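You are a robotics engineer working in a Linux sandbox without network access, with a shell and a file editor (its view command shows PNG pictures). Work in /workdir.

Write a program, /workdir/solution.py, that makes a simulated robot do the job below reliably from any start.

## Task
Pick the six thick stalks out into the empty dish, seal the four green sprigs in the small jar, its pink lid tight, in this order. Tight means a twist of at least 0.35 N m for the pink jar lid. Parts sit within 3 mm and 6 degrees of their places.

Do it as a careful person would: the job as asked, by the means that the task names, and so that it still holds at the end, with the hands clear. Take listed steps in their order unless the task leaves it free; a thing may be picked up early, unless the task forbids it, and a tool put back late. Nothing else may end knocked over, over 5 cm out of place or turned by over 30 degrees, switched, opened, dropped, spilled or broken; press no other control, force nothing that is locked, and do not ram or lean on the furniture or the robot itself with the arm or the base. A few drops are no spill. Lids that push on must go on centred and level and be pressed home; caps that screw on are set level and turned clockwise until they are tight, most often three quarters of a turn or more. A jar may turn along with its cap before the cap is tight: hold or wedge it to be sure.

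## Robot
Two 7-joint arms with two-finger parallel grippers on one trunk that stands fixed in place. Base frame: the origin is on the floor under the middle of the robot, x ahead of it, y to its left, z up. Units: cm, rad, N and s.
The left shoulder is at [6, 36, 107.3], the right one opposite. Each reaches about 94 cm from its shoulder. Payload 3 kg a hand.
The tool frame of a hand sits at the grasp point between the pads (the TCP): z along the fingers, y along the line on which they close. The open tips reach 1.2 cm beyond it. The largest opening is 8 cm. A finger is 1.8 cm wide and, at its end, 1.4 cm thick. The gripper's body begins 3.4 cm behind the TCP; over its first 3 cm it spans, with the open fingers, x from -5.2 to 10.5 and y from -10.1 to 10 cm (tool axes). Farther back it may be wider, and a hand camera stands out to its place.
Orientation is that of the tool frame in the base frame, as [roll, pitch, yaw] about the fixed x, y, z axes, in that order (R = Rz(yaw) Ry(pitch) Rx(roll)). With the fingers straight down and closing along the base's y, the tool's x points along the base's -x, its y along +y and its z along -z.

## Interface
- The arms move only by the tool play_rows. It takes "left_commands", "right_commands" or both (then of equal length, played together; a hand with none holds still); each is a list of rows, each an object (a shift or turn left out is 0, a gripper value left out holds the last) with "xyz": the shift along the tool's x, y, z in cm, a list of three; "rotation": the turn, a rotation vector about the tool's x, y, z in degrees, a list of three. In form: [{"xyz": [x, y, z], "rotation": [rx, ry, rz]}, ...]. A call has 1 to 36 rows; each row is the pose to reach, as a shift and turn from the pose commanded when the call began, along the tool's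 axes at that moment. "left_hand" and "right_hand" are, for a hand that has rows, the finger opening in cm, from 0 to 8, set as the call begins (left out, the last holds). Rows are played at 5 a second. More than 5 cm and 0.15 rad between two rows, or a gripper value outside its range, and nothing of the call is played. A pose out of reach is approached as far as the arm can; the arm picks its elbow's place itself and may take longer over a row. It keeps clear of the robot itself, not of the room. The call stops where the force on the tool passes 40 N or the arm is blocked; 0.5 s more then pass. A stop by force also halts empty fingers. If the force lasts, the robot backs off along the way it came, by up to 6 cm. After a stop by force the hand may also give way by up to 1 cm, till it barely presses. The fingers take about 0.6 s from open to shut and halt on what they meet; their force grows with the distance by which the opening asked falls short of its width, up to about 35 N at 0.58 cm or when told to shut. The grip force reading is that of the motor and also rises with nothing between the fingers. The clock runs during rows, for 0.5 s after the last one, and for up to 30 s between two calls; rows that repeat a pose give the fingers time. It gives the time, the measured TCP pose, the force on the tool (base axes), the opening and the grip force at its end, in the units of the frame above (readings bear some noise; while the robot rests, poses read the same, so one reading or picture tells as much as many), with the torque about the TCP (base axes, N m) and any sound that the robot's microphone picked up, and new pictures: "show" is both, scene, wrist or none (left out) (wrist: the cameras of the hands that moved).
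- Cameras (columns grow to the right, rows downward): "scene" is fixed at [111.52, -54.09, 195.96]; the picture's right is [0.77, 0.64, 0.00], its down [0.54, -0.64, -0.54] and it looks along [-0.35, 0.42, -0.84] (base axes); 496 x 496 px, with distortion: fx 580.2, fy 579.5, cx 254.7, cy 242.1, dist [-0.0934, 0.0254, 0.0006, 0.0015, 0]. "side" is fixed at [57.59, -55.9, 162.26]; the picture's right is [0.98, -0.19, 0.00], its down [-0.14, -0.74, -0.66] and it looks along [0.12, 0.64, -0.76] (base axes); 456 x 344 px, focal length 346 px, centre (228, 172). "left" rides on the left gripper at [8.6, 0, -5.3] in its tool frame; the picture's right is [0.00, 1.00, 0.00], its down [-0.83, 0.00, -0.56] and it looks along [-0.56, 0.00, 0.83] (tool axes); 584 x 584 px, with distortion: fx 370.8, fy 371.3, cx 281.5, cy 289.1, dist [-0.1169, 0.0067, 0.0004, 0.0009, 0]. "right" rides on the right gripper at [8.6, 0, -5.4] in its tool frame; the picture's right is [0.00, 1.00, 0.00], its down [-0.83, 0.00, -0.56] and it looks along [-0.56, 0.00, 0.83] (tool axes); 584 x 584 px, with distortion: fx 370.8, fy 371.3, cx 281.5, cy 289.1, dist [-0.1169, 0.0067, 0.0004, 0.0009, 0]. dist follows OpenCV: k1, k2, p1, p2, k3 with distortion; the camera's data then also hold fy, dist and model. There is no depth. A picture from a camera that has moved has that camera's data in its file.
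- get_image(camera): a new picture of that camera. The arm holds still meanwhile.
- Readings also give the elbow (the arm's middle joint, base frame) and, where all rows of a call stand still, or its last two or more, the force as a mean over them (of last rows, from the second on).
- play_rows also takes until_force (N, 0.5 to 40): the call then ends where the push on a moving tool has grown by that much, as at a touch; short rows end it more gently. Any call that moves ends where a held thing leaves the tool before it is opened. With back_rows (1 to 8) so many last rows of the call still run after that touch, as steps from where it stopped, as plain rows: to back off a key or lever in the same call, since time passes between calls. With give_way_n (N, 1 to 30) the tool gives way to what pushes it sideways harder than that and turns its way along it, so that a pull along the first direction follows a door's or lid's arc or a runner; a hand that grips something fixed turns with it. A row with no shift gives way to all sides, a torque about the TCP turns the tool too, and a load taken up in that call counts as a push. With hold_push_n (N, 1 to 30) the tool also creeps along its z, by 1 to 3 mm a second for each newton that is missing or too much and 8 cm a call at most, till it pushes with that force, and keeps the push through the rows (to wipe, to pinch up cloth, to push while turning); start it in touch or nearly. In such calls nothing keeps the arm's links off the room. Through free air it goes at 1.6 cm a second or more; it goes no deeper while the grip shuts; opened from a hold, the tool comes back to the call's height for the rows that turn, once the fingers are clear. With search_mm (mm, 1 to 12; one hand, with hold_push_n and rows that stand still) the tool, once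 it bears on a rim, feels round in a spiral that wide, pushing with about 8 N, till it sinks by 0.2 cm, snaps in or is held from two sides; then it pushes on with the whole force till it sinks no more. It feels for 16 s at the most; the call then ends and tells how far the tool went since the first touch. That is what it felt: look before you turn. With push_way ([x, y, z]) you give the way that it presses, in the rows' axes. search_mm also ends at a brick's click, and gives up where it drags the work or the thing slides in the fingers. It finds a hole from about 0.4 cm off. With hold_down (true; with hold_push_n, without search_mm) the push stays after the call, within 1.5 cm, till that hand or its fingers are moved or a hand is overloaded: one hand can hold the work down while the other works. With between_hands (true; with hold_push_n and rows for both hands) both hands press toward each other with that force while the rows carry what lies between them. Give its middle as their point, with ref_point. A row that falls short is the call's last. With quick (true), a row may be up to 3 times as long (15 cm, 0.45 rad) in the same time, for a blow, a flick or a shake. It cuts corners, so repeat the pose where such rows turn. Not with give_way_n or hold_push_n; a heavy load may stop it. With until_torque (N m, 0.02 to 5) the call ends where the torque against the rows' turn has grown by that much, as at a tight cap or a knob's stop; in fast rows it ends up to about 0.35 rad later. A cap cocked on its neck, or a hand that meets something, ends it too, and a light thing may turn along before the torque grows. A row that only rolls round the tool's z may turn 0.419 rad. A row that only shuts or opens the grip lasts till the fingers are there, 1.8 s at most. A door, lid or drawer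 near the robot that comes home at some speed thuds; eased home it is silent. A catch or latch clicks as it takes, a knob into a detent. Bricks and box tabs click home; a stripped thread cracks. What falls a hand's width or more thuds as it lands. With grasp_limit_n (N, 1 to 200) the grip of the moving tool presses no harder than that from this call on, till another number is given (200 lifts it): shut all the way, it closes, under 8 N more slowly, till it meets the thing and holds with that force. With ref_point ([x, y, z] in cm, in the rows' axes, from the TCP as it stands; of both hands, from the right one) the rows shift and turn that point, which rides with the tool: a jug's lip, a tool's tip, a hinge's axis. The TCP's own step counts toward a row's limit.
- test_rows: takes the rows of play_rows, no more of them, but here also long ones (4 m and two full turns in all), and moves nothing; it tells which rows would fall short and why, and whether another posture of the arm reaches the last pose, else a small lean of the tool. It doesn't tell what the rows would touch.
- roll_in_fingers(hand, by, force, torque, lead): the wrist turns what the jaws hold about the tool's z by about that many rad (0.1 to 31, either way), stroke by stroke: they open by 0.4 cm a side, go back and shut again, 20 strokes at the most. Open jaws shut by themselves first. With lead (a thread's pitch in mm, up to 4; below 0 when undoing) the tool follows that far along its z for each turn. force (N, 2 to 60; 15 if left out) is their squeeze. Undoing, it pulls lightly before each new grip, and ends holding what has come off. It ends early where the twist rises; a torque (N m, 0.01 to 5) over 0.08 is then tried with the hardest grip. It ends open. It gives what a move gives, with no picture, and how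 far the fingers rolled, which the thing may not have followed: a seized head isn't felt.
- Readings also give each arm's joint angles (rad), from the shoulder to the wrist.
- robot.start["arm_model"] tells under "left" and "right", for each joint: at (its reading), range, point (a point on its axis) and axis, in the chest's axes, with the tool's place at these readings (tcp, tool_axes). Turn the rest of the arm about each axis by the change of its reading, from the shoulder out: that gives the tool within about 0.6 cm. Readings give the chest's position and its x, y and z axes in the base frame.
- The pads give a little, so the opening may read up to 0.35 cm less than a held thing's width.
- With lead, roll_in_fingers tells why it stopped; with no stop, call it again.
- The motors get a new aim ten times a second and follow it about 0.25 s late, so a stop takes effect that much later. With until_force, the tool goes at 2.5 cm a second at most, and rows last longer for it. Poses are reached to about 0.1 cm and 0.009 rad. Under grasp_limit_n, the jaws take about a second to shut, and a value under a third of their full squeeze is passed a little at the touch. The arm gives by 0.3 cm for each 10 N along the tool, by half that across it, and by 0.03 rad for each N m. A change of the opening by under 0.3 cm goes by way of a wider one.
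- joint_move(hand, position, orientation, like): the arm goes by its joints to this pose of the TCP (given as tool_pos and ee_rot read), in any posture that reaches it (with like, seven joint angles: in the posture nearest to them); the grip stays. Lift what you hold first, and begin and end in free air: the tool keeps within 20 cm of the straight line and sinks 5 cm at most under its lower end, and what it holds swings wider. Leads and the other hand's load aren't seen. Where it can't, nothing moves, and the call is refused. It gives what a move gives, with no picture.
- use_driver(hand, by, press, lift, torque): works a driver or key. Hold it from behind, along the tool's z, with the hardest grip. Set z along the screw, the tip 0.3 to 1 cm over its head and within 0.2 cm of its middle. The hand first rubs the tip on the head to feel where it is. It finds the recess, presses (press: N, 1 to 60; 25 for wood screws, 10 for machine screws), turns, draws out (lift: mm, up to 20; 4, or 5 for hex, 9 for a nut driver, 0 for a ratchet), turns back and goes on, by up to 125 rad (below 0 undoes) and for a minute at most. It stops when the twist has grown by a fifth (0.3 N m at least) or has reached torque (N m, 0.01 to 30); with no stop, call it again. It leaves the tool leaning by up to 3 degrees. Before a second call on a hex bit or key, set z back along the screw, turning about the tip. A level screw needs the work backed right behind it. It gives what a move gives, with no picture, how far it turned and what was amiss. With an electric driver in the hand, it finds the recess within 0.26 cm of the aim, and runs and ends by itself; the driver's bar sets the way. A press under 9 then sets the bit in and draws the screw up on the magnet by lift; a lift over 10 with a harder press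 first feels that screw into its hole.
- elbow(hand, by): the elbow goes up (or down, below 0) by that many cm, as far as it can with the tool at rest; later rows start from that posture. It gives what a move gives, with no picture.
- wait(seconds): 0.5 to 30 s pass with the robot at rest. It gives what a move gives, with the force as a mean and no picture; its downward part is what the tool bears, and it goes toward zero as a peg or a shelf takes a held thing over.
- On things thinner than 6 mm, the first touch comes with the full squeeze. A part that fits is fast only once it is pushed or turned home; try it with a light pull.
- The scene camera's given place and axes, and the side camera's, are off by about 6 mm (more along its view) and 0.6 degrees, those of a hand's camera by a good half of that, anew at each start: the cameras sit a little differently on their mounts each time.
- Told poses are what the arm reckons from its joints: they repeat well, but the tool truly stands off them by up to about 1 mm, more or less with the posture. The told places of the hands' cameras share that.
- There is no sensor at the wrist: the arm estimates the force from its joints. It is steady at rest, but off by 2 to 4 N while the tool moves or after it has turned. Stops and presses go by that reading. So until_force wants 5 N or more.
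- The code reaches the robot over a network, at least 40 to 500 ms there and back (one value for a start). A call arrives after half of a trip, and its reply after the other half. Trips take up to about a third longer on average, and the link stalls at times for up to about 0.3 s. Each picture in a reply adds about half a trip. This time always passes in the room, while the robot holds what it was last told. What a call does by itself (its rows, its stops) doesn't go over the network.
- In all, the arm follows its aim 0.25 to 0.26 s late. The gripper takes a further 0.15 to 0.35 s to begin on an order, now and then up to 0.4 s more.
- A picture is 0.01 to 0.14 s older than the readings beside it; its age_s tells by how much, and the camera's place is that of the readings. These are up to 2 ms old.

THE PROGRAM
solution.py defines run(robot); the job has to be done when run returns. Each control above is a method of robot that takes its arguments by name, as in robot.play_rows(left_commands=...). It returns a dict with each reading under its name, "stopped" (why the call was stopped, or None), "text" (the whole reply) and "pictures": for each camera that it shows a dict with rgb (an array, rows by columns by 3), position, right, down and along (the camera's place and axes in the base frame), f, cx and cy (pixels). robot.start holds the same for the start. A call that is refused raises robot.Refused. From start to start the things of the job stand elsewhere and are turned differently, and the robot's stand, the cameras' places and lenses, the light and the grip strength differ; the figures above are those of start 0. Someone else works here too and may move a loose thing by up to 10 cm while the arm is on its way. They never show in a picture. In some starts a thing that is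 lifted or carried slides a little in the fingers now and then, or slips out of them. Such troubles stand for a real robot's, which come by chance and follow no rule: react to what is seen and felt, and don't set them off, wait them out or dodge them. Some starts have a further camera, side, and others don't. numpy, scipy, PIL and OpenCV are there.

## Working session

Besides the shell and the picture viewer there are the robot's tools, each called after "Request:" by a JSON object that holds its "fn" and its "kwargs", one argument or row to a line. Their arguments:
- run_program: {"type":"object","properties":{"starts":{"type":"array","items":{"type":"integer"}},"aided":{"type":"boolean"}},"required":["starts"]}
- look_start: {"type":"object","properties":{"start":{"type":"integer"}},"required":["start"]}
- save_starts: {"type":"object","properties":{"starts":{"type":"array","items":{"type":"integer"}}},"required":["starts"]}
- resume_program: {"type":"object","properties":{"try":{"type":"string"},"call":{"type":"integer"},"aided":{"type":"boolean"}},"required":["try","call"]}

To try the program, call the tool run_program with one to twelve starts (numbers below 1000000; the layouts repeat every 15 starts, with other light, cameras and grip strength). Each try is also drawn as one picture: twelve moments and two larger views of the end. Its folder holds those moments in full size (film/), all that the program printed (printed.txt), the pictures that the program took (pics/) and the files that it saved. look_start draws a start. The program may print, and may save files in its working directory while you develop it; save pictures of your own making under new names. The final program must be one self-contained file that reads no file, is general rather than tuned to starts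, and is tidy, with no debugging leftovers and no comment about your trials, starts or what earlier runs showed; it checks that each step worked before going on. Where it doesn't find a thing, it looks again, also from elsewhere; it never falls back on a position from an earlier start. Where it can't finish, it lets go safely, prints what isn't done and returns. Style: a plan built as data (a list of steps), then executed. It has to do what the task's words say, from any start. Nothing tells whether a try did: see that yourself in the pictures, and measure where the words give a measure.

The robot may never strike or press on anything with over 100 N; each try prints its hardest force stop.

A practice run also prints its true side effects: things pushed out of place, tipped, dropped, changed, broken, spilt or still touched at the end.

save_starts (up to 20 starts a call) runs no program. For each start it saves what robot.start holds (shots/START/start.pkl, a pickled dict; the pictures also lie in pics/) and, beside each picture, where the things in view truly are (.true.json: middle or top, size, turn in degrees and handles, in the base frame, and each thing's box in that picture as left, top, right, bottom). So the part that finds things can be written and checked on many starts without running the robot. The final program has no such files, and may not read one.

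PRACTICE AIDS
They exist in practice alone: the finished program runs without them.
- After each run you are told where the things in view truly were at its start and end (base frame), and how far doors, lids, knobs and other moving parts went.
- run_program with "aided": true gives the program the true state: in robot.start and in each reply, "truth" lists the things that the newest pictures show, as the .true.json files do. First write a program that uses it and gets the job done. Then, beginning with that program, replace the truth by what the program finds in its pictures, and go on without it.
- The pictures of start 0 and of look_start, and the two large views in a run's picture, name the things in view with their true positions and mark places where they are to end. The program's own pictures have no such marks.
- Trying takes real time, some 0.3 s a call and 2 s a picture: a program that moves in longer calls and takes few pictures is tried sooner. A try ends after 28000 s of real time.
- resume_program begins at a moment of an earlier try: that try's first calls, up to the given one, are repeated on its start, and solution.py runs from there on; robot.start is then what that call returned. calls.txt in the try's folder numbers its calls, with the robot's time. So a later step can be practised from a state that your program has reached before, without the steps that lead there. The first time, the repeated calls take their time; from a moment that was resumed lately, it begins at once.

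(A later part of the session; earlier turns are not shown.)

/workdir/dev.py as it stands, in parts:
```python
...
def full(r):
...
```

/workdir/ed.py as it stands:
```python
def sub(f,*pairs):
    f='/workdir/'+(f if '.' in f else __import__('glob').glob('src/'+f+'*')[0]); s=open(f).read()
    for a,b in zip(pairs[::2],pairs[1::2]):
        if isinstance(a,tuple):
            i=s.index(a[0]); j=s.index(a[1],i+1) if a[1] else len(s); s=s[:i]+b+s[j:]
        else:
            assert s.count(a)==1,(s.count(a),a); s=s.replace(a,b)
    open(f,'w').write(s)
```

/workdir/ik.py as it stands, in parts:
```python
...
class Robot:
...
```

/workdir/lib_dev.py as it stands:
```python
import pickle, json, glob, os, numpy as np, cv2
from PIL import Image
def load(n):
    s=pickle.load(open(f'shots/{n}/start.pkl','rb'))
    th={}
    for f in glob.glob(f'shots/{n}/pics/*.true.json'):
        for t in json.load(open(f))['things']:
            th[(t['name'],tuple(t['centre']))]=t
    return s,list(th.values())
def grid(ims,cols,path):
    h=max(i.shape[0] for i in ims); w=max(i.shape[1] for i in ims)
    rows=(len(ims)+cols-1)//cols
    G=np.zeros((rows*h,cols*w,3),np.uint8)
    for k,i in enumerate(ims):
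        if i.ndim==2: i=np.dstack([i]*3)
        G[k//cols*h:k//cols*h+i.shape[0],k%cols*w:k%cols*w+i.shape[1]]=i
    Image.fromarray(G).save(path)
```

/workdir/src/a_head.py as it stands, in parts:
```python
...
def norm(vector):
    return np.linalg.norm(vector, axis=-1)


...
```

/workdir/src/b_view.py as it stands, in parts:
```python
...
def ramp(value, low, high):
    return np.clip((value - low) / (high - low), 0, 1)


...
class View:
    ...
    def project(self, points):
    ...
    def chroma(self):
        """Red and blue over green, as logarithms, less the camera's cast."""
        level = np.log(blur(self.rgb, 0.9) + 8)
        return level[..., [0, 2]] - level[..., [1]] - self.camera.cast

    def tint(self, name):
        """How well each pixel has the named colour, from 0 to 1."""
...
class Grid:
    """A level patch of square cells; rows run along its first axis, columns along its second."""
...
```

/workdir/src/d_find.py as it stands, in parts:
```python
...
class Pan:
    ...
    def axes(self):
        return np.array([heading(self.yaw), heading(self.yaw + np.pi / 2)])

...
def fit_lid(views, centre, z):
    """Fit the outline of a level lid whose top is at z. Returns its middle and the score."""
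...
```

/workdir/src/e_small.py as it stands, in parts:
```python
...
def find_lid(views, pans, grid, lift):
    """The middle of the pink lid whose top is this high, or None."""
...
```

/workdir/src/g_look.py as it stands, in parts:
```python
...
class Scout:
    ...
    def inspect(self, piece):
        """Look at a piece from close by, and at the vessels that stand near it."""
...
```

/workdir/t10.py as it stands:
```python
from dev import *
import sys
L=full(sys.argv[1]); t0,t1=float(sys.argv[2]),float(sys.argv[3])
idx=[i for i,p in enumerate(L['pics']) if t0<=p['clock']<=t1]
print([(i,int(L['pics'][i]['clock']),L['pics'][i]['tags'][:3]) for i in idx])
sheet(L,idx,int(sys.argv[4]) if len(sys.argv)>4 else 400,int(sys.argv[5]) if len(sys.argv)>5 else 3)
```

Request:
{"fn": "run_program", "kwargs": {
  "starts": [75,76,78,79,81,84,86,87,88,89],
  "aided": true
}}

```text
start 75: the program ran to its end; ended at 1147 s after 458 calls; force stops 0; side effects: none; picture: runs/022_start75/film.png
truly, at the start (base frame, cm): empty steel dish middle [75.3, -23.3, 77.5], turned -89.0 degrees; thick stalk middle [74.1, 11.9, 76.6], turned 74.0 degrees; thick stalk middle [78.0, -12.1, 76.3], turned 4.0 degrees; thick stalk middle [76.3, 1.7, 76.6], turned -40.0 degrees; thick stalk middle [67.3, -1.8, 76.6], turned -82.0 degrees; thick stalk middle [59.1, 4.4, 76.3], turned 91.0 degrees; thick stalk middle [67.5, 13.2, 76.6], turned -54.0 degrees; sample jar middle [78.9, 33.7, 80.4], turned 0.0 degrees; green sprig middle [74.6, 26.0, 76.9], turned 98.0 degrees; green sprig middle [69.2, 40.3, 76.9], turned 121.0 degrees; green sprig middle [84.8, -9.1, 76.9], turned 97.0 degrees; green sprig middle [60.6, -12.0, 76.9], turned -14.0 degrees; pink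 jar lid middle [64.7, 29.5, 76.8], turned -74.0 degrees; picking tray middle [72.5, 6.0, 78.2], turned 0.0 degrees; teapot middle [86.0, -58.0, 95.7], turned -80.0 degrees; batch card middle [93.5, -25.0, 76.1], turned -87.0 degrees
truly, at the end (base frame, cm): empty steel dish middle [75.4, -23.5, 77.5], turned -90.0 degrees; thick stalk middle [79.9, -23.3, 76.6], turned 90.0 degrees; thick stalk middle [73.3, -23.6, 76.6], turned 90.0 degrees; thick stalk middle [69.3, -23.6, 76.6], turned -89.0 degrees; thick stalk middle [77.8, -23.3, 76.6], turned -89.0 degrees; thick stalk middle [70.8, -23.4, 76.6], turned 91.0 degrees; thick stalk middle [74.4, -23.4, 76.6], turned -88.0 degrees; sample jar middle [79.0, 33.7, 80.4], turned 1.0 degrees; green sprig middle [80.4, 34.4, 77.9], turned 111.0 degrees; green sprig middle [79.2, 35.1, 79.3], turned -21.0 degrees; green sprig middle [77.9, 34.2, 77.6], turned 108.0 degrees; green sprig middle [79.5, 32.3, 77.3], turned 21.0 degrees; pink jar lid middle [79.0, 33.7, 84.7], turned -74.0 degrees; small screw lid middle [91.0, 26.0, 76.7], turned -90.0 degrees; teapot lid middle [86.0, -58.3, 101.4], turned -80.0 degrees; open packing jar middle [97.5, 18.5, 81.2], turned -75.0 degrees
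truly, parts that move: scale tare button slides from 0 (shut) to 2 (open) mm: -0 at the start, -0 to -0 on the way, -0 at the end; syrup pump slides from 0 (shut) to 13 (open) mm: -0 at the start, -0 to -0 on the way, -0 at the end
Could not run the lid down its thread: the lid is not in sight.
Could not run the lid down its thread: the lid is not in sight.
Could not run the lid down its thread: the lid is not in sight.
Not done: run the lid down its thread; tighten the lid; check the closed jar; take the hands away. | real 1701s cpu 63s pics 147

start 76: the program ran to its end; ended at 1145 s after 457 calls; force stops 0; side effects: none; picture: runs/022_start76/film.png
truly, at the start (base frame, cm): empty steel dish middle [66.7, -24.1, 77.5], turned -104.0 degrees; thick stalk middle [63.9, -0.2, 76.6], turned 159.0 degrees; thick stalk middle [54.6, 3.2, 76.3], turned -101.0 degrees; thick stalk middle [73.4, 15.1, 76.6], turned -108.0 degrees; thick stalk middle [69.5, -11.2, 76.3], turned -177.0 degrees; thick stalk middle [81.3, 35.8, 76.3], turned 138.0 degrees; thick stalk middle [74.4, 26.4, 76.3], turned -169.0 degrees; sample jar middle [72.7, 32.8, 80.4], turned 94.0 degrees; green sprig middle [62.5, 40.4, 76.9], turned 93.0 degrees; green sprig middle [82.3, 16.5, 76.9], turned -46.0 degrees; green sprig middle [56.8, 24.0, 76.9], turned -26.0 degrees; green sprig middle [67.5, 39.8, 76.9], turned 27.0 degrees; pink jar lid middle [64.1, 30.8, 76.8], turned -92.0 degrees; picking tray middle [67.5, 6.0, 78.2], turned 0.0 degrees; batch card middle [88.5, -25.0, 76.1], turned -87.0 degrees
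truly, at the end (base frame, cm): empty steel dish middle [66.7, -24.1, 77.5], turned -104.0 degrees; thick stalk middle [70.7, -26.3, 76.6], turned 75.0 degrees; thick stalk middle [68.8, -24.8, 76.6], turned -104.0 degrees; thick stalk middle [58.8, -22.2, 76.6], turned -106.0 degrees; thick stalk middle [62.4, -23.0, 76.6], turned -104.0 degrees; thick stalk middle [64.6, -23.3, 76.6], turned 75.0 degrees; thick stalk middle [66.0, -22.8, 76.6], turned 76.0 degrees; sample jar middle [72.7, 32.8, 80.4], turned 77.0 degrees; green sprig middle [73.6, 31.6, 77.8], turned 36.0 degrees; green sprig middle [71.3, 32.7, 77.3], turned -77.0 degrees; green sprig middle [73.5, 33.9, 77.4], turned -50.0 degrees; green sprig middle [72.7, 33.4, 79.1], turned 50.0 degrees; pink jar lid middle [72.7, 32.8, 84.3], turned -108.0 degrees; teapot lid middle [81.1, -58.3, 101.4], turned -80.0 degrees; teapot middle [81.0, -58.0, 95.7], turned -80.0 degrees; teacup middle [76.0, -78.0, 94.1], turned -110.0 degrees
truly, parts that move: scale tare button slides from 0 (shut) to 2 (open) mm: -0 at the start, -0 to -0 on the way, -0 at the end
Done. | real 1863s cpu 56s pics 126

start 78: the program ran to its end; ended at 1274 s after 524 calls; force stops 0; side effects: none; picture: runs/022_start78/film.png
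truly, at the start (base frame, cm): empty steel dish middle [62.0, -18.4, 77.5], turned 2.0 degrees; thick stalk middle [74.6, 11.6, 76.6], turned 108.0 degrees; thick stalk middle [73.2, 20.4, 76.6], turned 113.0 degrees; thick stalk middle [64.5, 0.4, 76.6], turned 167.0 degrees; thick stalk middle [54.5, 5.3, 76.3], turned -87.0 degrees; thick stalk middle [55.0, 43.9, 76.3], turned 37.0 degrees; thick stalk middle [63.5, 11.1, 76.6], turned -126.0 degrees; sample jar middle [76.4, 37.4, 80.4], turned -4.0 degrees; green sprig middle [82.9, 21.3, 76.9], turned -131.0 degrees; green sprig middle [61.3, 47.4, 76.9], turned 130.0 degrees; green sprig middle [69.3, 31.0, 76.9], turned -68.0 degrees; green sprig middle [53.6, 15.2, 76.9], turned -110.0 degrees; pink jar lid middle [62.7, 34.7, 76.8], turned -89.0 degrees; picking tray middle [67.5, 11.0, 78.2], turned 0.0 degrees; small screw lid middle [86.0, 31.0, 76.7], turned -90.0 degrees
truly, at the end (base frame, cm): empty steel dish middle [62.0, -18.4, 77.5], turned 2.0 degrees; thick stalk middle [61.8, -16.5, 76.6], turned 2.0 degrees; thick stalk middle [62.3, -11.8, 76.6], turned 180.0 degrees; thick stalk middle [62.1, -18.3, 76.6], turned -178.0 degrees; thick stalk middle [62.5, -22.5, 76.6], turned -178.0 degrees; thick stalk middle [61.9, -13.9, 76.6], turned 3.0 degrees; thick stalk middle [62.1, -20.8, 76.6], turned -177.0 degrees; sample jar middle [76.8, 36.2, 80.4], turned -13.0 degrees; green sprig middle [76.0, 35.5, 77.4], turned -92.0 degrees; green sprig middle [77.5, 35.3, 78.9], turned -113.0 degrees; green sprig middle [75.9, 37.3, 78.8], turned -122.0 degrees; green sprig middle [78.0, 37.2, 77.3], turned 125.0 degrees; pink jar lid middle [76.8, 36.2, 84.3], turned -98.0 degrees; teapot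 lid middle [81.1, -53.3, 101.4], turned -80.0 degrees; teapot middle [81.0, -53.0, 95.7], turned -80.0 degrees; teacup middle [76.0, -73.0, 94.1], turned -110.0 degrees
 187 SETBACK the load slipped out of the fingers
 494 SETBACK no stalk lies there
 652 SETBACK the load slipped out of the fingers
 844 SETBACK the fingers did not close on a sprig alone
Done. | real 2074s cpu 59s pics 151

start 79: the program ran to its end; ended at 1174 s after 488 calls; force stops 0; side effects: none; picture: runs/022_start79/film.png
truly, at the start (base frame, cm): empty steel dish middle [68.8, -22.2, 77.5], turned -101.0 degrees; thick stalk middle [54.3, 5.5, 76.3], turned 75.0 degrees; thick stalk middle [69.7, 6.1, 76.6], turned -80.0 degrees; thick stalk middle [73.3, -3.4, 76.6], turned -81.0 degrees; thick stalk middle [68.8, 15.6, 76.6], turned -97.0 degrees; thick stalk middle [76.0, 37.3, 76.3], turned -17.0 degrees; thick stalk middle [56.5, 26.1, 76.3], turned 75.0 degrees; sample jar middle [73.4, 30.4, 80.4], turned -77.0 degrees; green sprig middle [74.7, 13.4, 77.2], turned 67.0 degrees; green sprig middle [82.1, 6.4, 76.9], turned 169.0 degrees; green sprig middle [82.7, 15.1, 76.9], turned -53.0 degrees; green sprig middle [65.6, -2.9, 77.2], turned 95.0 degrees; pink jar lid middle [65.1, 28.5, 76.8], turned -77.0 degrees; picking tray middle [67.5, 6.0, 78.2], turned 0.0 degrees
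truly, at the end (base frame, cm): empty steel dish middle [68.8, -22.2, 77.5], turned -101.0 degrees; thick stalk middle [66.6, -21.7, 76.6], turned 79.0 degrees; thick stalk middle [73.0, -23.0, 76.6], turned -101.0 degrees; thick stalk middle [70.6, -23.0, 76.6], turned -102.0 degrees; thick stalk middle [69.0, -22.2, 76.6], turned -101.0 degrees; thick stalk middle [64.5, -21.4, 76.6], turned -104.0 degrees; thick stalk middle [62.2, -21.1, 76.6], turned 79.0 degrees; sample jar middle [73.2, 30.4, 80.4], turned -96.0 degrees; green sprig middle [73.3, 31.1, 79.2], turned -177.0 degrees; green sprig middle [73.8, 31.8, 77.4], turned 154.0 degrees; green sprig middle [71.8, 30.3, 77.3], turned -90.0 degrees; green sprig middle [74.1, 29.6, 77.6], turned -179.0 degrees; pink jar lid middle [73.2, 30.4, 84.3], turned -94.0 degrees; teapot lid middle [81.0, -58.3, 101.4], turned -80.0 degrees; teapot middle [81.0, -58.0, 95.7], turned -80.0 degrees; teacup middle [76.0, -78.0, 94.1], turned -110.0 degrees
 836 SETBACK no sprig lies there
Done. | real 1826s cpu 52s pics 136

start 81: the program ran to its end; ended at 1701 s after 672 calls; force stops 0; side effects: none; picture: runs/022_start81/film.png
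truly, at the start (base frame, cm): empty steel dish middle [69.5, -22.3, 77.5], turned -79.0 degrees; thick stalk middle [62.1, 16.8, 76.6], turned -33.0 degrees; thick stalk middle [69.6, -0.8, 76.6], turned 1.0 degrees; thick stalk middle [83.3, 11.7, 76.3], turned 53.0 degrees; thick stalk middle [72.4, -4.6, 76.6], turned 163.0 degrees; thick stalk middle [78.4, 30.2, 76.3], turned -116.0 degrees; thick stalk middle [57.1, 24.8, 76.3], turned -161.0 degrees; sample jar middle [74.7, 40.9, 80.4], turned 95.0 degrees; green sprig middle [53.8, 5.4, 76.9], turned 106.0 degrees; green sprig middle [61.0, 39.1, 76.9], turned -126.0 degrees; green sprig middle [53.7, 13.2, 76.9], turned 102.0 degrees; green sprig middle [81.4, 2.6, 76.9], turned 96.0 degrees; pink jar lid middle [63.0, 30.9, 76.8], turned -87.0 degrees; picking tray middle [67.5, 6.0, 78.2], turned 0.0 degrees
truly, at the end (base frame, cm): empty steel dish middle [70.1, -22.2, 77.5], turned -78.0 degrees; thick stalk middle [72.4, -20.8, 76.6], turned -79.0 degrees; thick stalk middle [74.8, -21.3, 76.6], turned 101.0 degrees; thick stalk middle [91.9, 8.3, 76.3], turned 53.0 degrees; thick stalk middle [78.3, -20.5, 76.6], turned -79.0 degrees; thick stalk middle [66.9, -23.0, 76.6], turned -124.0 degrees; thick stalk middle [64.5, -22.2, 76.6], turned 55.0 degrees; sample jar middle [74.7, 40.9, 80.4], turned 95.0 degrees; green sprig middle [53.7, 5.5, 76.9], turned 105.0 degrees; green sprig middle [61.0, 39.1, 76.9], turned -126.0 degrees; green sprig middle [53.7, 13.2, 76.9], turned 102.0 degrees; green sprig middle [81.4, 2.6, 76.9], turned 96.0 degrees; pink jar lid middle [63.0, 30.9, 76.8], turned -87.0 degrees; open packing jar middle [92.5, 18.5, 81.2], turned -75.0 degrees; tea scoop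 middle [94.5, 0.0, 77.7], turned -8.0 degrees; small screw lid middle [86.0, 26.0, 76.7], turned -90.0 degrees
truly, parts that move: scale tare button slides from 0 (shut) to 2 (open) mm: -0 at the start, -0 to -0 on the way, -0 at the end; scale power button slides from 0 (shut) to 2 (open) mm: -0 at the start, -0 to -0 on the way, -0 at the end
 196 SETBACK no stalk lies there
 220 SETBACK there is no room for the hand at a stalk
 373 SETBACK there is no room for the hand at a stalk
 397 SETBACK there is no room for the hand at a stalk
 507 SETBACK there is no room for the hand at a stalk
 817 SETBACK there is no room for the hand at a stalk
 842 SETBACK there is no room for the hand at a stalk
1071 SETBACK no stalk lies there
Not done: pick the six stalks into the dish; put the four sprigs into the jar; slide the tray and the dish back; set the lid on the jar; run the lid down its thread; tighten the lid; check the closed jar; take the hands away. | real 2754s cpu 142s pics 266

start 84: the program ran to its end; ended at 1237 s after 455 calls; force stops 0; side effects: none; picture: runs/022_start84/film.png
truly, at the start (base frame, cm): empty steel dish middle [69.7, -23.9, 77.5], turned -89.0 degrees; thick stalk middle [82.4, -4.8, 76.3], turned 64.0 degrees; thick stalk middle [62.2, 2.0, 76.6], turned 169.0 degrees; thick stalk middle [73.7, -0.9, 76.6], turned 84.0 degrees; thick stalk middle [53.9, -5.3, 76.3], turned -90.0 degrees; thick stalk middle [71.9, 14.3, 76.6], turned -52.0 degrees; thick stalk middle [63.5, -12.7, 76.3], turned 179.0 degrees; sample jar middle [66.3, 28.9, 80.4], turned 1.0 degrees; green sprig middle [56.7, 25.5, 76.9], turned -178.0 degrees; green sprig middle [76.7, 34.6, 76.9], turned 49.0 degrees; green sprig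 middle [53.6, 9.0, 76.9], turned 83.0 degrees; green sprig middle [82.1, 6.9, 76.9], turned -55.0 degrees; pink jar lid middle [58.5, 34.7, 76.8], turned -109.0 degrees; picking tray middle [67.5, 6.0, 78.2], turned 0.0 degrees; small screw lid middle [86.0, 26.0, 76.7], turned -90.0 degrees
truly, at the end (base frame, cm): empty steel dish middle [69.7, -24.0, 77.5], turned -89.0 degrees; thick stalk middle [71.9, -23.7, 76.6], turned 91.0 degrees; thick stalk middle [69.9, -24.1, 76.6], turned -90.0 degrees; thick stalk middle [74.5, -23.8, 76.6], turned 91.0 degrees; thick stalk middle [65.2, -24.0, 76.6], turned -89.0 degrees; thick stalk middle [63.4, -23.5, 76.6], turned -92.0 degrees; thick stalk middle [66.6, -24.0, 76.6], turned -89.0 degrees; sample jar middle [67.0, 28.9, 80.4], turned -11.0 degrees; green sprig middle [67.3, 27.4, 78.7], turned -171.0 degrees; green sprig middle [65.9, 28.8, 77.4], turned -51.0 degrees; green sprig middle [68.2, 29.3, 77.3], turned 128.0 degrees; green sprig middle [66.9, 30.2, 78.9], turned -22.0 degrees; pink jar lid middle [67.0, 28.9, 84.3], turned -121.0 degrees; teapot lid middle [81.0, -58.3, 101.4], turned -80.0 degrees; teapot middle [81.0, -58.0, 95.7], turned -80.0 degrees; teacup middle [76.0, -78.0, 94.1], turned -110.0 degrees
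 589 SETBACK no stalk lies there
Done. | real 1878s cpu 64s pics 123

start 86: the program ran to its end; ended at 2028 s after 730 calls; force stops 0; side effects: none; picture: runs/022_start86/film.png
truly, at the start (base frame, cm): empty steel dish middle [66.6, -26.6, 77.5], turned 85.0 degrees; thick stalk middle [82.8, 5.5, 76.3], turned 82.0 degrees; thick stalk middle [66.3, 4.8, 76.6], turned -35.0 degrees; thick stalk middle [73.1, -2.2, 76.6], turned -76.0 degrees; thick stalk middle [67.5, -13.1, 76.3], turned -180.0 degrees; thick stalk middle [74.8, 10.8, 76.6], turned 103.0 degrees; thick stalk middle [66.4, 14.9, 76.6], turned 53.0 degrees; sample jar middle [77.1, 30.1, 80.4], turned 103.0 degrees; green sprig middle [75.2, 37.4, 76.9], turned 110.0 degrees; green sprig middle [53.7, 3.6, 76.9], turned -179.0 degrees; green sprig middle [77.9, -12.7, 76.9], turned -29.0 degrees; green sprig middle [61.2, -0.5, 77.2], turned 159.0 degrees; pink jar lid middle [62.2, 33.3, 76.8], turned -97.0 degrees; picking tray middle [67.5, 6.0, 78.2], turned 0.0 degrees; small screw lid middle [86.0, 26.0, 76.7], turned -90.0 degrees; teapot middle [81.0, -58.0, 95.7], turned -80.0 degrees
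truly, at the end (base frame, cm): empty steel dish middle [62.9, -21.9, 77.5], turned 86.0 degrees; thick stalk middle [67.4, -21.1, 76.6], turned 85.0 degrees; thick stalk middle [60.8, -21.9, 76.6], turned -94.0 degrees; thick stalk middle [65.3, -21.6, 76.6], turned -97.0 degrees; thick stalk middle [63.0, -21.9, 76.6], turned -94.0 degrees; thick stalk middle [58.4, -21.5, 76.6], turned 85.0 degrees; thick stalk middle [69.7, -21.7, 77.0], turned -94.0 degrees; sample jar middle [77.5, 30.1, 80.4], turned 88.0 degrees; green sprig middle [77.7, 31.5, 77.4], turned 159.0 degrees; green sprig middle [76.8, 30.6, 78.9], turned -163.0 degrees; green sprig middle [76.7, 28.8, 77.4], turned -29.0 degrees; green sprig middle [78.8, 29.3, 78.1], turned -123.0 degrees; pink jar lid middle [77.5, 30.1, 84.3], turned -105.0 degrees; teapot lid middle [81.1, -58.3, 101.4], turned -80.0 degrees; teapot middle [81.0, -58.0, 95.7], turned -80.0 degrees; teacup middle [76.0, -78.0, 94.1], turned -110.0 degrees
truly, parts that move: scale tare button slides from 0 (shut) to 2 (open) mm: -0 at the start, -0 to -0 on the way, -0 at the end
 180 SETBACK something is in the way
 317 SETBACK no stalk lies there
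 386 SETBACK the load slipped out of the fingers
 563 SETBACK the load slipped out of the fingers
 881 SETBACK no stalk lies there
 938 SETBACK no stalk lies there
 995 SETBACK no stalk lies there
1194 SETBACK no stalk lies there
Done. | real 3166s cpu 235s pics 222

start 87: the program ran to its end; ended at 1284 s after 485 calls; force stops 0; side effects: none; picture: runs/022_start87/film.png
truly, at the start (base frame, cm): empty steel dish middle [70.2, -24.2, 77.5], turned 117.0 degrees; thick stalk middle [69.2, 27.3, 76.3], turned -37.0 degrees; thick stalk middle [53.6, 23.6, 76.3], turned -109.0 degrees; thick stalk middle [71.0, -3.0, 76.6], turned 40.0 degrees; thick stalk middle [63.0, 0.5, 76.6], turned 104.0 degrees; thick stalk middle [54.8, -5.1, 76.3], turned 103.0 degrees; thick stalk middle [54.0, 5.1, 76.3], turned -107.0 degrees; sample jar middle [72.2, 35.8, 80.4], turned 33.0 degrees; green sprig middle [83.2, 34.4, 76.9], turned -53.0 degrees; green sprig middle [82.2, 16.4, 76.9], turned -108.0 degrees; green sprig middle [73.7, 3.0, 77.2], turned 114.0 degrees; green sprig middle [72.3, 15.0, 77.2], turned -162.0 degrees; pink jar lid middle [60.7, 31.3, 76.8], turned -114.0 degrees; picking tray middle [67.5, 6.0, 78.2], turned 0.0 degrees
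truly, at the end (base frame, cm): empty steel dish middle [70.2, -24.2, 77.5], turned 117.0 degrees; thick stalk middle [69.7, -24.0, 76.6], turned 139.0 degrees; thick stalk middle [70.5, -21.7, 76.6], turned -38.0 degrees; thick stalk middle [64.3, -27.2, 76.6], turned 117.0 degrees; thick stalk middle [76.1, -21.2, 76.6], turned 116.0 degrees; thick stalk middle [74.2, -22.2, 76.6], turned 117.0 degrees; thick stalk middle [66.3, -26.2, 76.6], turned -63.0 degrees; sample jar middle [71.8, 33.9, 80.4], turned 21.0 degrees; green sprig middle [73.2, 33.7, 77.4], turned 89.0 degrees; green sprig middle [70.6, 33.2, 77.4], turned 135.0 degrees; green sprig middle [71.5, 35.0, 78.0], turned 87.0 degrees; green sprig middle [71.8, 32.5, 79.2], turned 178.0 degrees; pink jar lid middle [71.8, 33.9, 84.3], turned -127.0 degrees; teapot lid middle [81.1, -58.3, 101.4], turned -80.0 degrees; teapot middle [81.0, -58.0, 95.7], turned -80.0 degrees; teacup middle [76.0, -78.0, 94.1], turned -110.0 degrees
truly, parts that move: scale tare button slides from 0 (shut) to 2 (open) mm: -0 at the start, -0 to -0 on the way, -0 at the end
 518 SETBACK the load slipped out of the fingers
Done. | real 2041s cpu 61s pics 144

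start 88: the program ran to its end; ended at 1148 s after 444 calls; force stops 0; side effects: none; picture: runs/022_start88/film.png
truly, at the start (base frame, cm): empty steel dish middle [69.0, -22.2, 77.5], turned -88.0 degrees; thick stalk middle [82.6, 14.8, 76.3], turned -114.0 degrees; thick stalk middle [58.1, 27.2, 76.3], turned 124.0 degrees; thick stalk middle [71.2, -5.6, 76.6], turned 161.0 degrees; thick stalk middle [55.1, -10.3, 76.3], turned -90.0 degrees; thick stalk middle [54.1, 7.1, 76.3], turned 72.0 degrees; thick stalk middle [73.3, 8.0, 76.6], turned -123.0 degrees; sample jar middle [76.1, 43.3, 80.4], turned -87.0 degrees; green sprig middle [70.9, 14.9, 77.2], turned -19.0 degrees; green sprig middle [61.8, -1.0, 77.2], turned -61.0 degrees; green sprig middle [82.2, 6.3, 76.9], turned -73.0 degrees; green sprig middle [65.7, 5.9, 77.2], turned 5.0 degrees; pink jar lid middle [67.8, 31.1, 76.8], turned -63.0 degrees; picking tray middle [67.5, 6.0, 78.2], turned 0.0 degrees
truly, at the end (base frame, cm): empty steel dish middle [69.0, -22.2, 77.5], turned -88.0 degrees; thick stalk middle [62.5, -21.4, 76.6], turned 91.0 degrees; thick stalk middle [69.0, -20.1, 76.6], turned 91.0 degrees; thick stalk middle [74.8, -22.1, 76.6], turned 92.0 degrees; thick stalk middle [66.9, -22.3, 76.6], turned -88.0 degrees; thick stalk middle [64.7, -22.4, 76.6], turned 91.0 degrees; thick stalk middle [71.5, -22.4, 76.6], turned -85.0 degrees; sample jar middle [76.7, 43.4, 80.4], turned -94.0 degrees; green sprig middle [75.5, 42.7, 77.8], turned -82.0 degrees; green sprig middle [77.6, 44.5, 79.2], turned -41.0 degrees; green sprig middle [77.6, 44.0, 77.4], turned 165.0 degrees; green sprig middle [77.5, 42.0, 78.0], turned 30.0 degrees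; pink jar lid middle [76.7, 43.4, 84.3], turned -43.0 degrees; teapot lid middle [81.1, -58.3, 101.4], turned -80.0 degrees; teapot middle [81.0, -58.0, 95.7], turned -80.0 degrees; teacup middle [76.0, -78.0, 94.1], turned -110.0 degrees
truly, parts that move: scale tare button slides from 0 (shut) to 2 (open) mm: -0 at the start, -0 to -0 on the way, -0 at the end
Done. | real 1943s cpu 54s pics 124

start 89: the program ran to its end; ended at 1113 s after 447 calls; force stops 0; side effects: none; picture: runs/022_start89/film.png
truly, at the start (base frame, cm): empty steel dish middle [65.6, -22.0, 77.5], turned -91.0 degrees; thick stalk middle [78.3, 27.8, 76.3], turned -77.0 degrees; thick stalk middle [66.3, 4.8, 76.6], turned -35.0 degrees; thick stalk middle [81.9, 16.4, 76.3], turned -95.0 degrees; thick stalk middle [80.5, -1.9, 76.3], turned 94.0 degrees; thick stalk middle [82.1, 6.9, 76.3], turned -117.0 degrees; thick stalk middle [66.1, 38.2, 76.3], turned 41.0 degrees; sample jar middle [73.0, 29.5, 80.4], turned -90.0 degrees; green sprig middle [76.8, 42.0, 76.9], turned -67.0 degrees; green sprig middle [85.4, 34.1, 76.9], turned -162.0 degrees; green sprig middle [54.7, -8.4, 76.9], turned -88.0 degrees; green sprig middle [59.1, 39.7, 76.9], turned -146.0 degrees; pink jar lid middle [62.0, 30.0, 76.8], turned -90.0 degrees; picking tray middle [67.5, 6.0, 78.2], turned 0.0 degrees
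truly, at the end (base frame, cm): empty steel dish middle [65.6, -22.0, 77.5], turned -91.0 degrees; thick stalk middle [63.4, -22.0, 76.6], turned -92.0 degrees; thick stalk middle [70.3, -23.4, 76.6], turned -115.0 degrees; thick stalk middle [64.8, -17.2, 76.6], turned -178.0 degrees; thick stalk middle [59.2, -22.1, 76.6], turned 91.0 degrees; thick stalk middle [61.2, -22.9, 76.6], turned 86.0 degrees; thick stalk middle [68.1, -20.2, 76.6], turned -134.0 degrees; sample jar middle [72.8, 29.6, 80.4], turned -102.0 degrees; green sprig middle [72.7, 29.7, 77.4], turned -97.0 degrees; green sprig middle [71.8, 29.6, 81.0], turned -175.0 degrees; green sprig middle [74.3, 29.7, 81.4], turned -84.0 degrees; green sprig middle [72.2, 29.5, 79.2], turned -174.0 degrees; pink jar lid middle [72.8, 29.6, 84.3], turned -114.0 degrees; teapot lid middle [81.0, -58.3, 101.4], turned -80.0 degrees; teapot middle [81.0, -58.0, 95.7], turned -80.0 degrees; teacup middle [76.0, -78.0, 94.1], turned -110.0 degrees
truly, parts that move: scale tare button slides from 0 (shut) to 2 (open) mm: -0 at the start, -0 to -0 on the way, -0 at the end
 255 SETBACK the load slipped out of the fingers
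 580 SETBACK the fingers did not close on a stalk alone
Done. | real 1642s cpu 77s pics 124
```

```bash
cd /workdir; sed -n '/jar under lid/,$p' runs/022_start75/log.txt | cut -c1-100 | head -12; grep -E " lid " runs/022_start75/log.txt | head -4; cat > t11.py <<'E'
from dev import *
L=full('022_start75'); idx=L['idx']('grip_lid')[:5]; ims=[]
print(L['cams'])
for i in idx[:4]:
    v=L['view'](i); ims+= [cv2.resize(v.rgb,(320,320)), cv2.resize(np.uint8(np.dstack([v.tint('pink')]*3)*255),(320,320))]
    p=v.project(np.array([79,33.7,85.5])).astype(int); print(v.rgb[p[1],p[0]], v.chroma()[p[1],p[0]])
grid(ims,4,'v/a.png')
E
python t11.py; sed -n '/^def fit_lid/,$p' src/d_find.py
```

```text
1019 jar under lid [ 0.04 -0.08] 0.20
1026 lid on -0.04
1030 aside 0.16 0.53
1042 lid height 0.43
1051 lid None 0
1062 lid None 0
1070 lid None 0
1077 lid None 0
Could not run the lid down its thread: the lid is not in sight.
1086 lid None 0
1096 lid None 0
1104 lid None 0
  81 lid [64.64 29.5 ] 0.51
 984 lid None 0
1003 lid [64.57 29.39] 0.81
1019 jar under lid [ 0.04 -0.08] 0.20
{'left': (array([-0.15,  0.36,  0.24,  0.  ,  0.  , -0.01]), array([ 0.05, -0.08], dtype=float32)), 'right': (array([ 0.23,  0.18, -0.41, -0.  , -0.01,  0.  ]), array([-0.01, -0.06], dtype=float32))}
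[254 254 254] [-0.05  0.07]
[255 255 255] [-0.05  0.08]
[255 254 254] [-0.05  0.07]
[255 255 255] [-0.05  0.08]
def fit_lid(views, centre, z):
    """Fit the outline of a level lid whose top is at z. Returns its middle and the score."""
    normals = heading(np.arange(0, 360, 5) * DEG)
    images = [np.log(blur(view.rgb[..., 0], 0.8) + 10) + view.tint("pink") for view in views]

    def score(xy, reach):
        layers = []
        for view, image in zip(views, images):
            facing = ((view.eye[:2] - xy - LID_RADIUS * normals) * normals).sum(1) > 0
            pairs = [xy + (LID_RADIUS + side * reach) * normals for side in (-1, 1)]
            value, ok = view.sample(at_height(pairs, z - 0.05 - (LID_HEIGHT - 0.05) * facing), image)
            layers.append((np.tanh(value[0] - value[1]), ok.all(0)))
        step, seen = fuse(layers)
        return step.sum() / max((seen > 0).sum(), 0.6 * len(step))

    value = 0.0
    for reach in (0.7, 0.25, 0.08):
        centre, value = climb(lambda xy: score(xy, reach), centre[:2], reach)
    return centre, value
```

View /workdir/v/a.png

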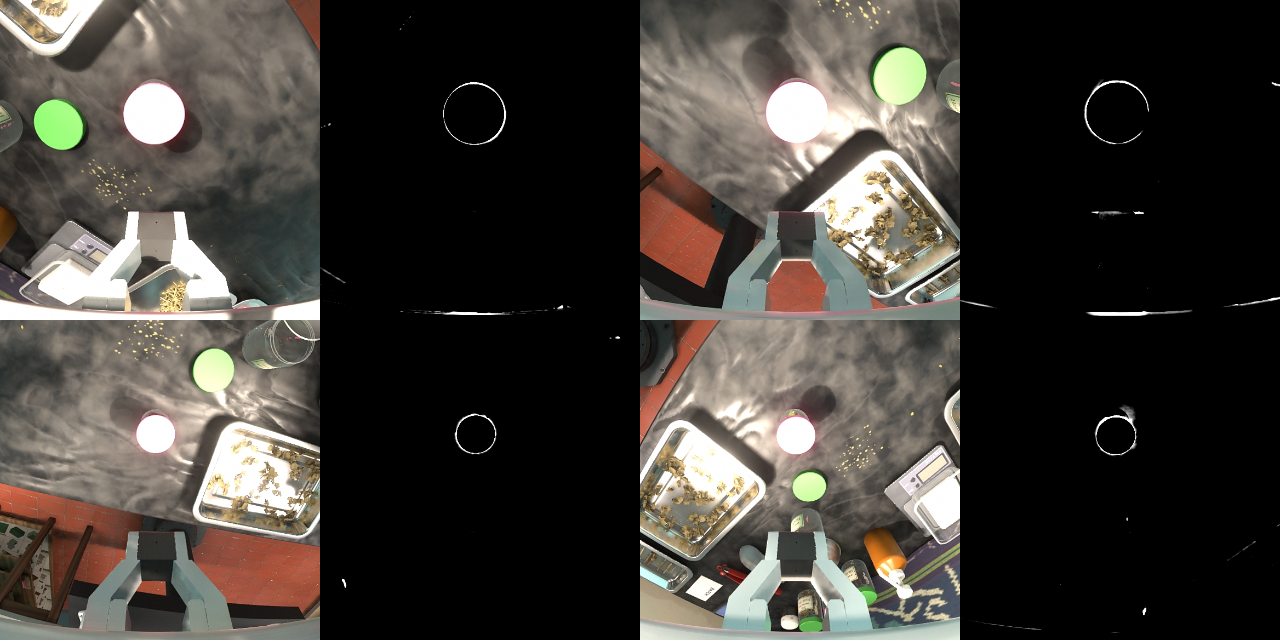

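```bash
cd /workdir; cat > e1.py <<'E'
from ed import sub
sub('b','''            return ramp(np.minimum(red, 1.5 * blue) * (1 + 4 * ramp(self.light, 5.0, 5.45)), 0.12, 0.26)
        return ramp(np.hypot(red, blue), 0.24, 0.14)
''','''            return self.with_glare(ramp(np.minimum(red, 1.5 * blue) * (1 + 4 * ramp(self.light, 5.0, 5.45)), 0.12, 0.26))
        return ramp(np.hypot(red, blue), 0.24, 0.14)

    def with_glare(self, tint):
        """The tint, spread over the overexposed patches that it fringes."""
        patches = ndimage.label(self.light > 5.42)[0]
        edge = (patches > 0) & ~ndimage.binary_erosion(patches)
        fringed = np.bincount(patches.ravel(), (edge * (cv2.dilate(tint, np.ones((7, 7))) - 0.6)).ravel()) > 0
        return np.maximum(tint, fringed[patches])
''')
E
python e1.py; cat > t13.py <<'E'
from dev import *
import sys
def say(*a): pass
import dev; dev.say=say
for r in sorted(glob.glob('runs/%s*'%sys.argv[1])):
    L=full(r); out=[]
    idx=L['idx']('locate_lid'); groups=[[i,i+1] for i in idx if i-1 not in idx]
    sv=[i for i in L['idx']('survey') if L['pics'][i]['surveys']==1]
    for g in [sv]+groups:
        V=[L['view'](i) for i in g]; v=V[-1]; t=np.array(v.l['known']['pink jar lid'][-1]['centre']); P=L['view'](g[-1]+1 if g is sv else g[-1]).pans
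        h=t[2]+.8-76
        f=find_lid(V,P,Grid(P[0].centre+2*P[0].axes[0],(21,54),.12,P[0].yaw) if g is sv else Grid(t,16,.15),h)
        out.append('None' if f is None else '%.2f/%.2f'%(norm(f-t[:2]),fit_lid(V,f,P[0].table+h)[1]))
    print(r[5:],' '.join(out))
E
python t13.py '0[12][82]'
```

```text
Traceback (most recent call last):
  File "/workdir/t13.py", line 6, in <module>
    L=full(r); out=[]
  File "/workdir/dev.py", line 27, in full
    L=pickle.load(open(r+'/meta.pkl','rb')); fs=[f for f in sorted(glob.glob(r+'/pics/*.png'),key=lambda f:int(os.path.basename(f).split('_')[0])) if '/000_' not in f]
                  ~~~~^^^^^^^^^^^^^^^^^^^^
FileNotFoundError: [Errno 2] No such file or directory: 'runs/012_start3/meta.pkl'
```

```bash
cd /workdir; grep -v -E "   dish|   tray|width|in dish| lid | big jar" runs/022_start81/log.txt | cut -c1-150 | sed -n '9,32p;75,100p'; python t10.py 022_start81 186 222 380 3
```

```text
 132   plan l sh0.0/0.0 sk0 lean[0. 0.] w1.6 c0.5
 141   sight st0.97@78.3,30.2(0.1,-0.03,0)
 148   touch -0.06
 158   lay [ 64.91 -21.95  78.56] [ 0. 12.] 2.23
 172 PIECE 1 st0.95@83.3,11.8(0.1,0.04,1)
 182   sight st0.98@83.3,11.8(0.1,0.04,1)
 182   plan l sh0.0/0.0 sk-45 lean[-6.  0.] w4.1 c2.5
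 196 SETBACK no stalk lies there
 211 search [83.34 11.82] 1 st0.96@91.8,8.3(-0.0,0.07,1) st0.07@75.3,4.6(none)
 211 PIECE 1 st0.96@91.8,8.3(-0.0,0.07,1)
 220   sight st0.97@91.9,8.3(-0.0,0.01,-2)
 220   plan l sh-2.4/0.0 sk-60 lean[-6.  7.] w5.6 cinf
 220 SETBACK there is no room for the hand at a stalk
 235 search [91.83  8.32] 1 st0.97@91.8,8.2(-0.1,0.02,1)
 235 PIECE 1 st0.94@57.0,24.8(0.1,-0.05,0)
 246   sight st0.94@57.0,24.8(0.0,-0.05,-3)
 246   plan l sh2.4/0.0 sk-15 lean[0. 0.] w2.1 c1.2
 256   sight st0.96@57.0,24.8(0.1,-0.06,-3)
 263   touch -0.01
 273   lay [ 66.23 -19.92  78.56] [ 0. 12.] 1.99
 289 PIECE 2 st0.79@69.7,-0.9(0.1,-0.13,0)
 308   sight st0.81@69.7,-0.9(0.1,-0.06,0)
 308   plan r sh-1.6/0.0 sk0 lean[0. 0.] w1.6 c0.4
 320   sight st0.71@69.4,-0.8(-0.2,-0.00,0)
 662   plan r sh0.0/0.0 sk0 lean[0. 0.] w1.6 c0.2
 672   sight st0.92@68.8,-1.9(0.2,-0.01,0)
 680   touch -0.06
 688   lay [ 76.   -21.1   78.36] [ 0. -6.] 0.99
 790 survey 1 table 76.04 tray (array([67.58,  5.93]), np.float64(0.7896597657835636)) dish (array([ 69.62, -22.29]), np.float64(0.8226963935055522)) 
 790 st0.59@91.3,7.8(-0.8,0.18,6) st0.07@91.9,7.8(-0.4,-0.36,-2) sp0.90@81.4,2.6(-0.0,0.03,-1) sp0.89@53.7,13.2(-0.0,-0.03,-1) sp0.89@53.9,5.4(-0.0,-0
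 790 PIECE 5 st0.59@91.3,7.8(-0.8,0.18,6)
 817   sight st0.97@91.9,8.3(0.0,0.02,-2)
 817   plan l sh-2.4/0.0 sk-60 lean[-6.  7.] w5.6 cinf
 817 SETBACK there is no room for the hand at a stalk
 832 search [91.27  7.76] 1 st0.96@92.0,8.4(0.1,-0.01,1)
 832 PIECE 5 st0.96@92.0,8.4(0.1,-0.01,1)
 842   sight st0.97@91.9,8.3(0.0,-0.01,-2)
 842   plan l sh-2.4/0.0 sk-60 lean[-6.  7.] w5.6 cinf
 842 SETBACK there is no room for the hand at a stalk
 857 search [91.99  8.4 ] 1 st0.97@91.8,8.2(-0.1,0.02,1)
 861 slide tray [-3.2 -0. ] 0.05
 888 slide dish [-3.14 -0.62] 0.01
 986 survey 2 table 76.04 tray (array([64.32,  5.92]), np.float64(0.8139684141922536)) dish (array([ 66.42, -22.91]), np.float64(0.8188127631678697)) 
 986 st0.08@70.3,-1.5(0.2,1.50,-51) st0.07@59.0,9.1(none) sp0.88@81.3,2.6(-0.0,0.05,-2) sp0.87@61.0,39.1(-0.0,-0.04,0) sp0.27@52.9,5.6(0.3,0.70,-8) sp
 986 PIECE 5 st0.08@70.3,-1.5(0.2,1.50,-51)
1012 slide dish [3.14 0.63] 0.01
1036 slide tray [3.2  0.01] 0.03
1071 SETBACK no stalk lies there
1084 search [73.49 -1.46] 0 
1084 PIECE 5 st0.07@62.3,9.1(-2.5,2.00,2)
[(32, 196, ['pick', 'bring', 'gather']), (33, 201, ['look', 'look_round', 'search']), (34, 206, ['look', 'look_round', 'search']), (35, 211, ['look', 'look_round', 'search']), (36, 214, ['look', 'look_round', 'inspect']), (37, 220, ['look', 'look_round', 'inspect'])]
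```

View /workdir/v/a.png

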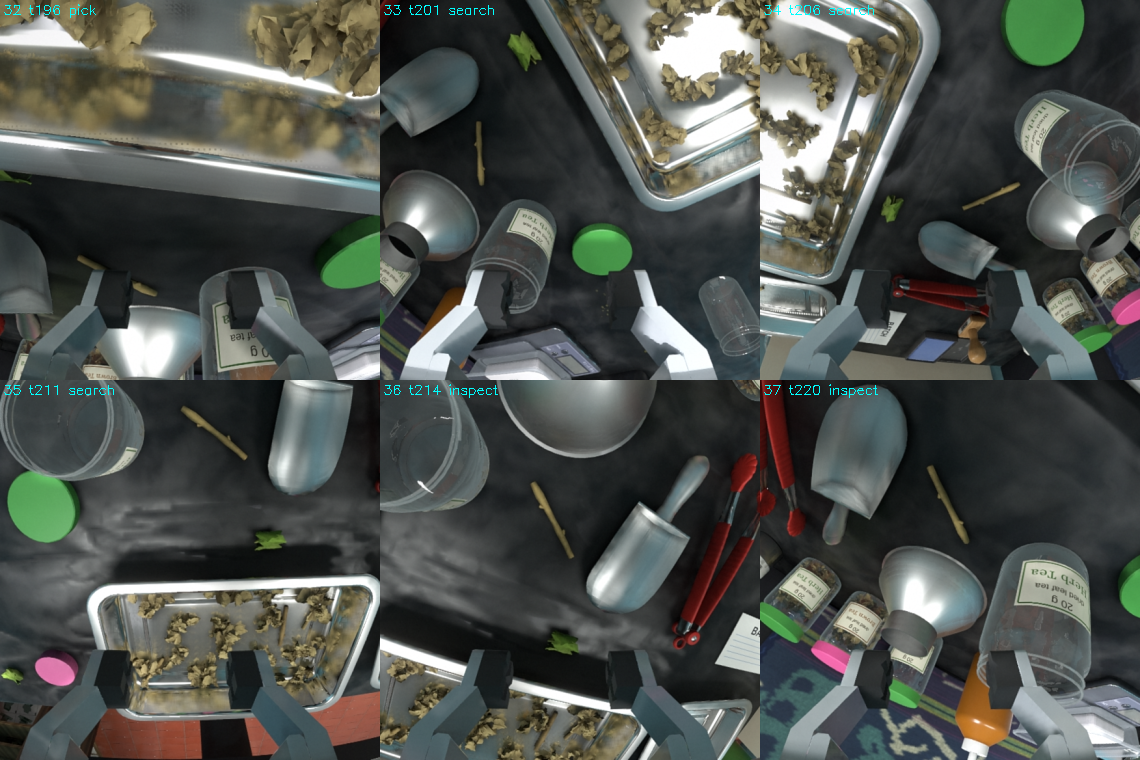

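```bash
cd /workdir; python t13.py 018; python t13.py 022; cat t7.py; python - <<'E'
from dev import *
from ik import *
import inspect
print(inspect.signature(Robot.__init__))
E
```

```text
018_start62 0.07/0.78 0.10/0.91 0.05/0.89
018_start65 0.12/0.60 0.13/0.90 0.06/0.86
018_start67 0.06/0.59 0.01/0.83 0.05/0.78
018_start68 0.09/0.65 0.07/0.86 0.09/0.85
018_start70 0.13/0.68 0.12/0.88 0.15/0.87
018_start74 0.11/0.56
022_start75 0.06/0.58 0.14/0.90 0.11/0.55
022_start76 0.11/0.63 0.09/0.90 0.10/0.88 0.08/0.89 0.16/0.89
022_start78 0.01/0.81 0.02/0.93 0.08/0.92 0.08/0.92 0.07/0.92
022_start79 0.07/0.57 0.08/0.86 0.10/0.83 0.06/0.81 0.04/0.83
022_start81 0.07/0.67
022_start84 0.15/0.77 0.09/0.92 0.12/0.91 0.10/0.91 0.09/0.90
022_start86 0.02/0.67 0.04/0.94 0.08/0.93 0.06/0.91 0.02/0.93
022_start87 0.05/0.72 0.07/0.93 0.05/0.92 0.03/0.90 0.03/0.91
022_start88 0.10/0.65 0.07/0.90 0.03/0.88 0.10/0.90 0.06/0.89
022_start89 0.04/0.59 0.04/0.87 0.01/0.84 0.07/0.84 0.06/0.85
from dev import *
import ik,sys
def benches():
    if os.path.exists('v/benches.pkl'): return pickle.load(open('v/benches.pkl','rb'))
    out={}
    for r in RUNS:
        k=int(r.split('start')[1])%15; V,T,M=data(r); P=pans(T)
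        if glob.glob('runs/016_start%d'%(45+k)) and k!=2:
            L=full('016_start%d'%(45+k)); V=[L['view'](i) for i in L['idx']('survey') if L['pics'][i]['surveys']==1]
        pcs=[(n.split()[1],np.array(t['centre'][:2]),t['yaw']*DEG,float(floor_at(P,np.array(t['centre'][:2]))),1.,max(t['size']) if 'stalk' in n else 3.1) for n in('thick stalk','green sprig') for t in T[n]]
        d=dict(pans=[(p.centre,p.yaw,p.size,p.table) for p in P],jar=np.array(T['sample jar'][0]['centre'][:2]),lid=np.array(T['pink jar lid'][0]['centre'][:2]),pieces=pcs,clutter=None)
        j=job(d); g,t=j.map_clutter(V); d['clutter']=t; out[k]=d
    pickle.dump(out,open('v/benches.pkl','wb')); return out
def job(d):
    j=Job(ik.Robot()); P=[Pan(*p) for p in d['pans']]; tray=P[0]
    j.bench=Bench(*P,d['jar'],d['lid'],(Grid(tray.centre+10*tray.axes[0],(26,56),.4,tray.yaw),d['clutter']),[Piece(*p) for p in d['pieces']]); return j
if __name__=='__main__':
  for k,d in benches().items():
    if sys.argv[1:] and str(k) not in sys.argv[1:]: continue
    j=job(d); b=j.bench; o=[]
    for p in list(b.pieces):
        j=job(d); b=j.bench; b.pieces=[q for q in b.pieces if norm(q.centre-p.centre)>.1 and (p.kind=='stalk' or q.kind=='sprig')]
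        g=plan_grasp(b,p,j.arms,lambda a:0)
        if g.cost>2:
            acts=[]
            def slide(n,s): acts.append((n,s)); setattr(b,n,replace(getattr(b,n),centre=getattr(b,n).centre+s))
            def mj(s): acts.append(('jar',s)); b.jar=s
            j.slide=slide; j.move_jar=mj; j.make_room(p,g.cost,lambda a:0); g2=plan_grasp(b,p,j.arms,lambda a:0)
            print(k,p.kind,p.centre,round(p.yaw/DEG),'out %.1f'%min(q.outside(p.centre) for q in job(d).bench.pans),'%.1f ->'%g.cost,g2.dbg,*[x for a in acts for x in a],flush=True)
(s)
```

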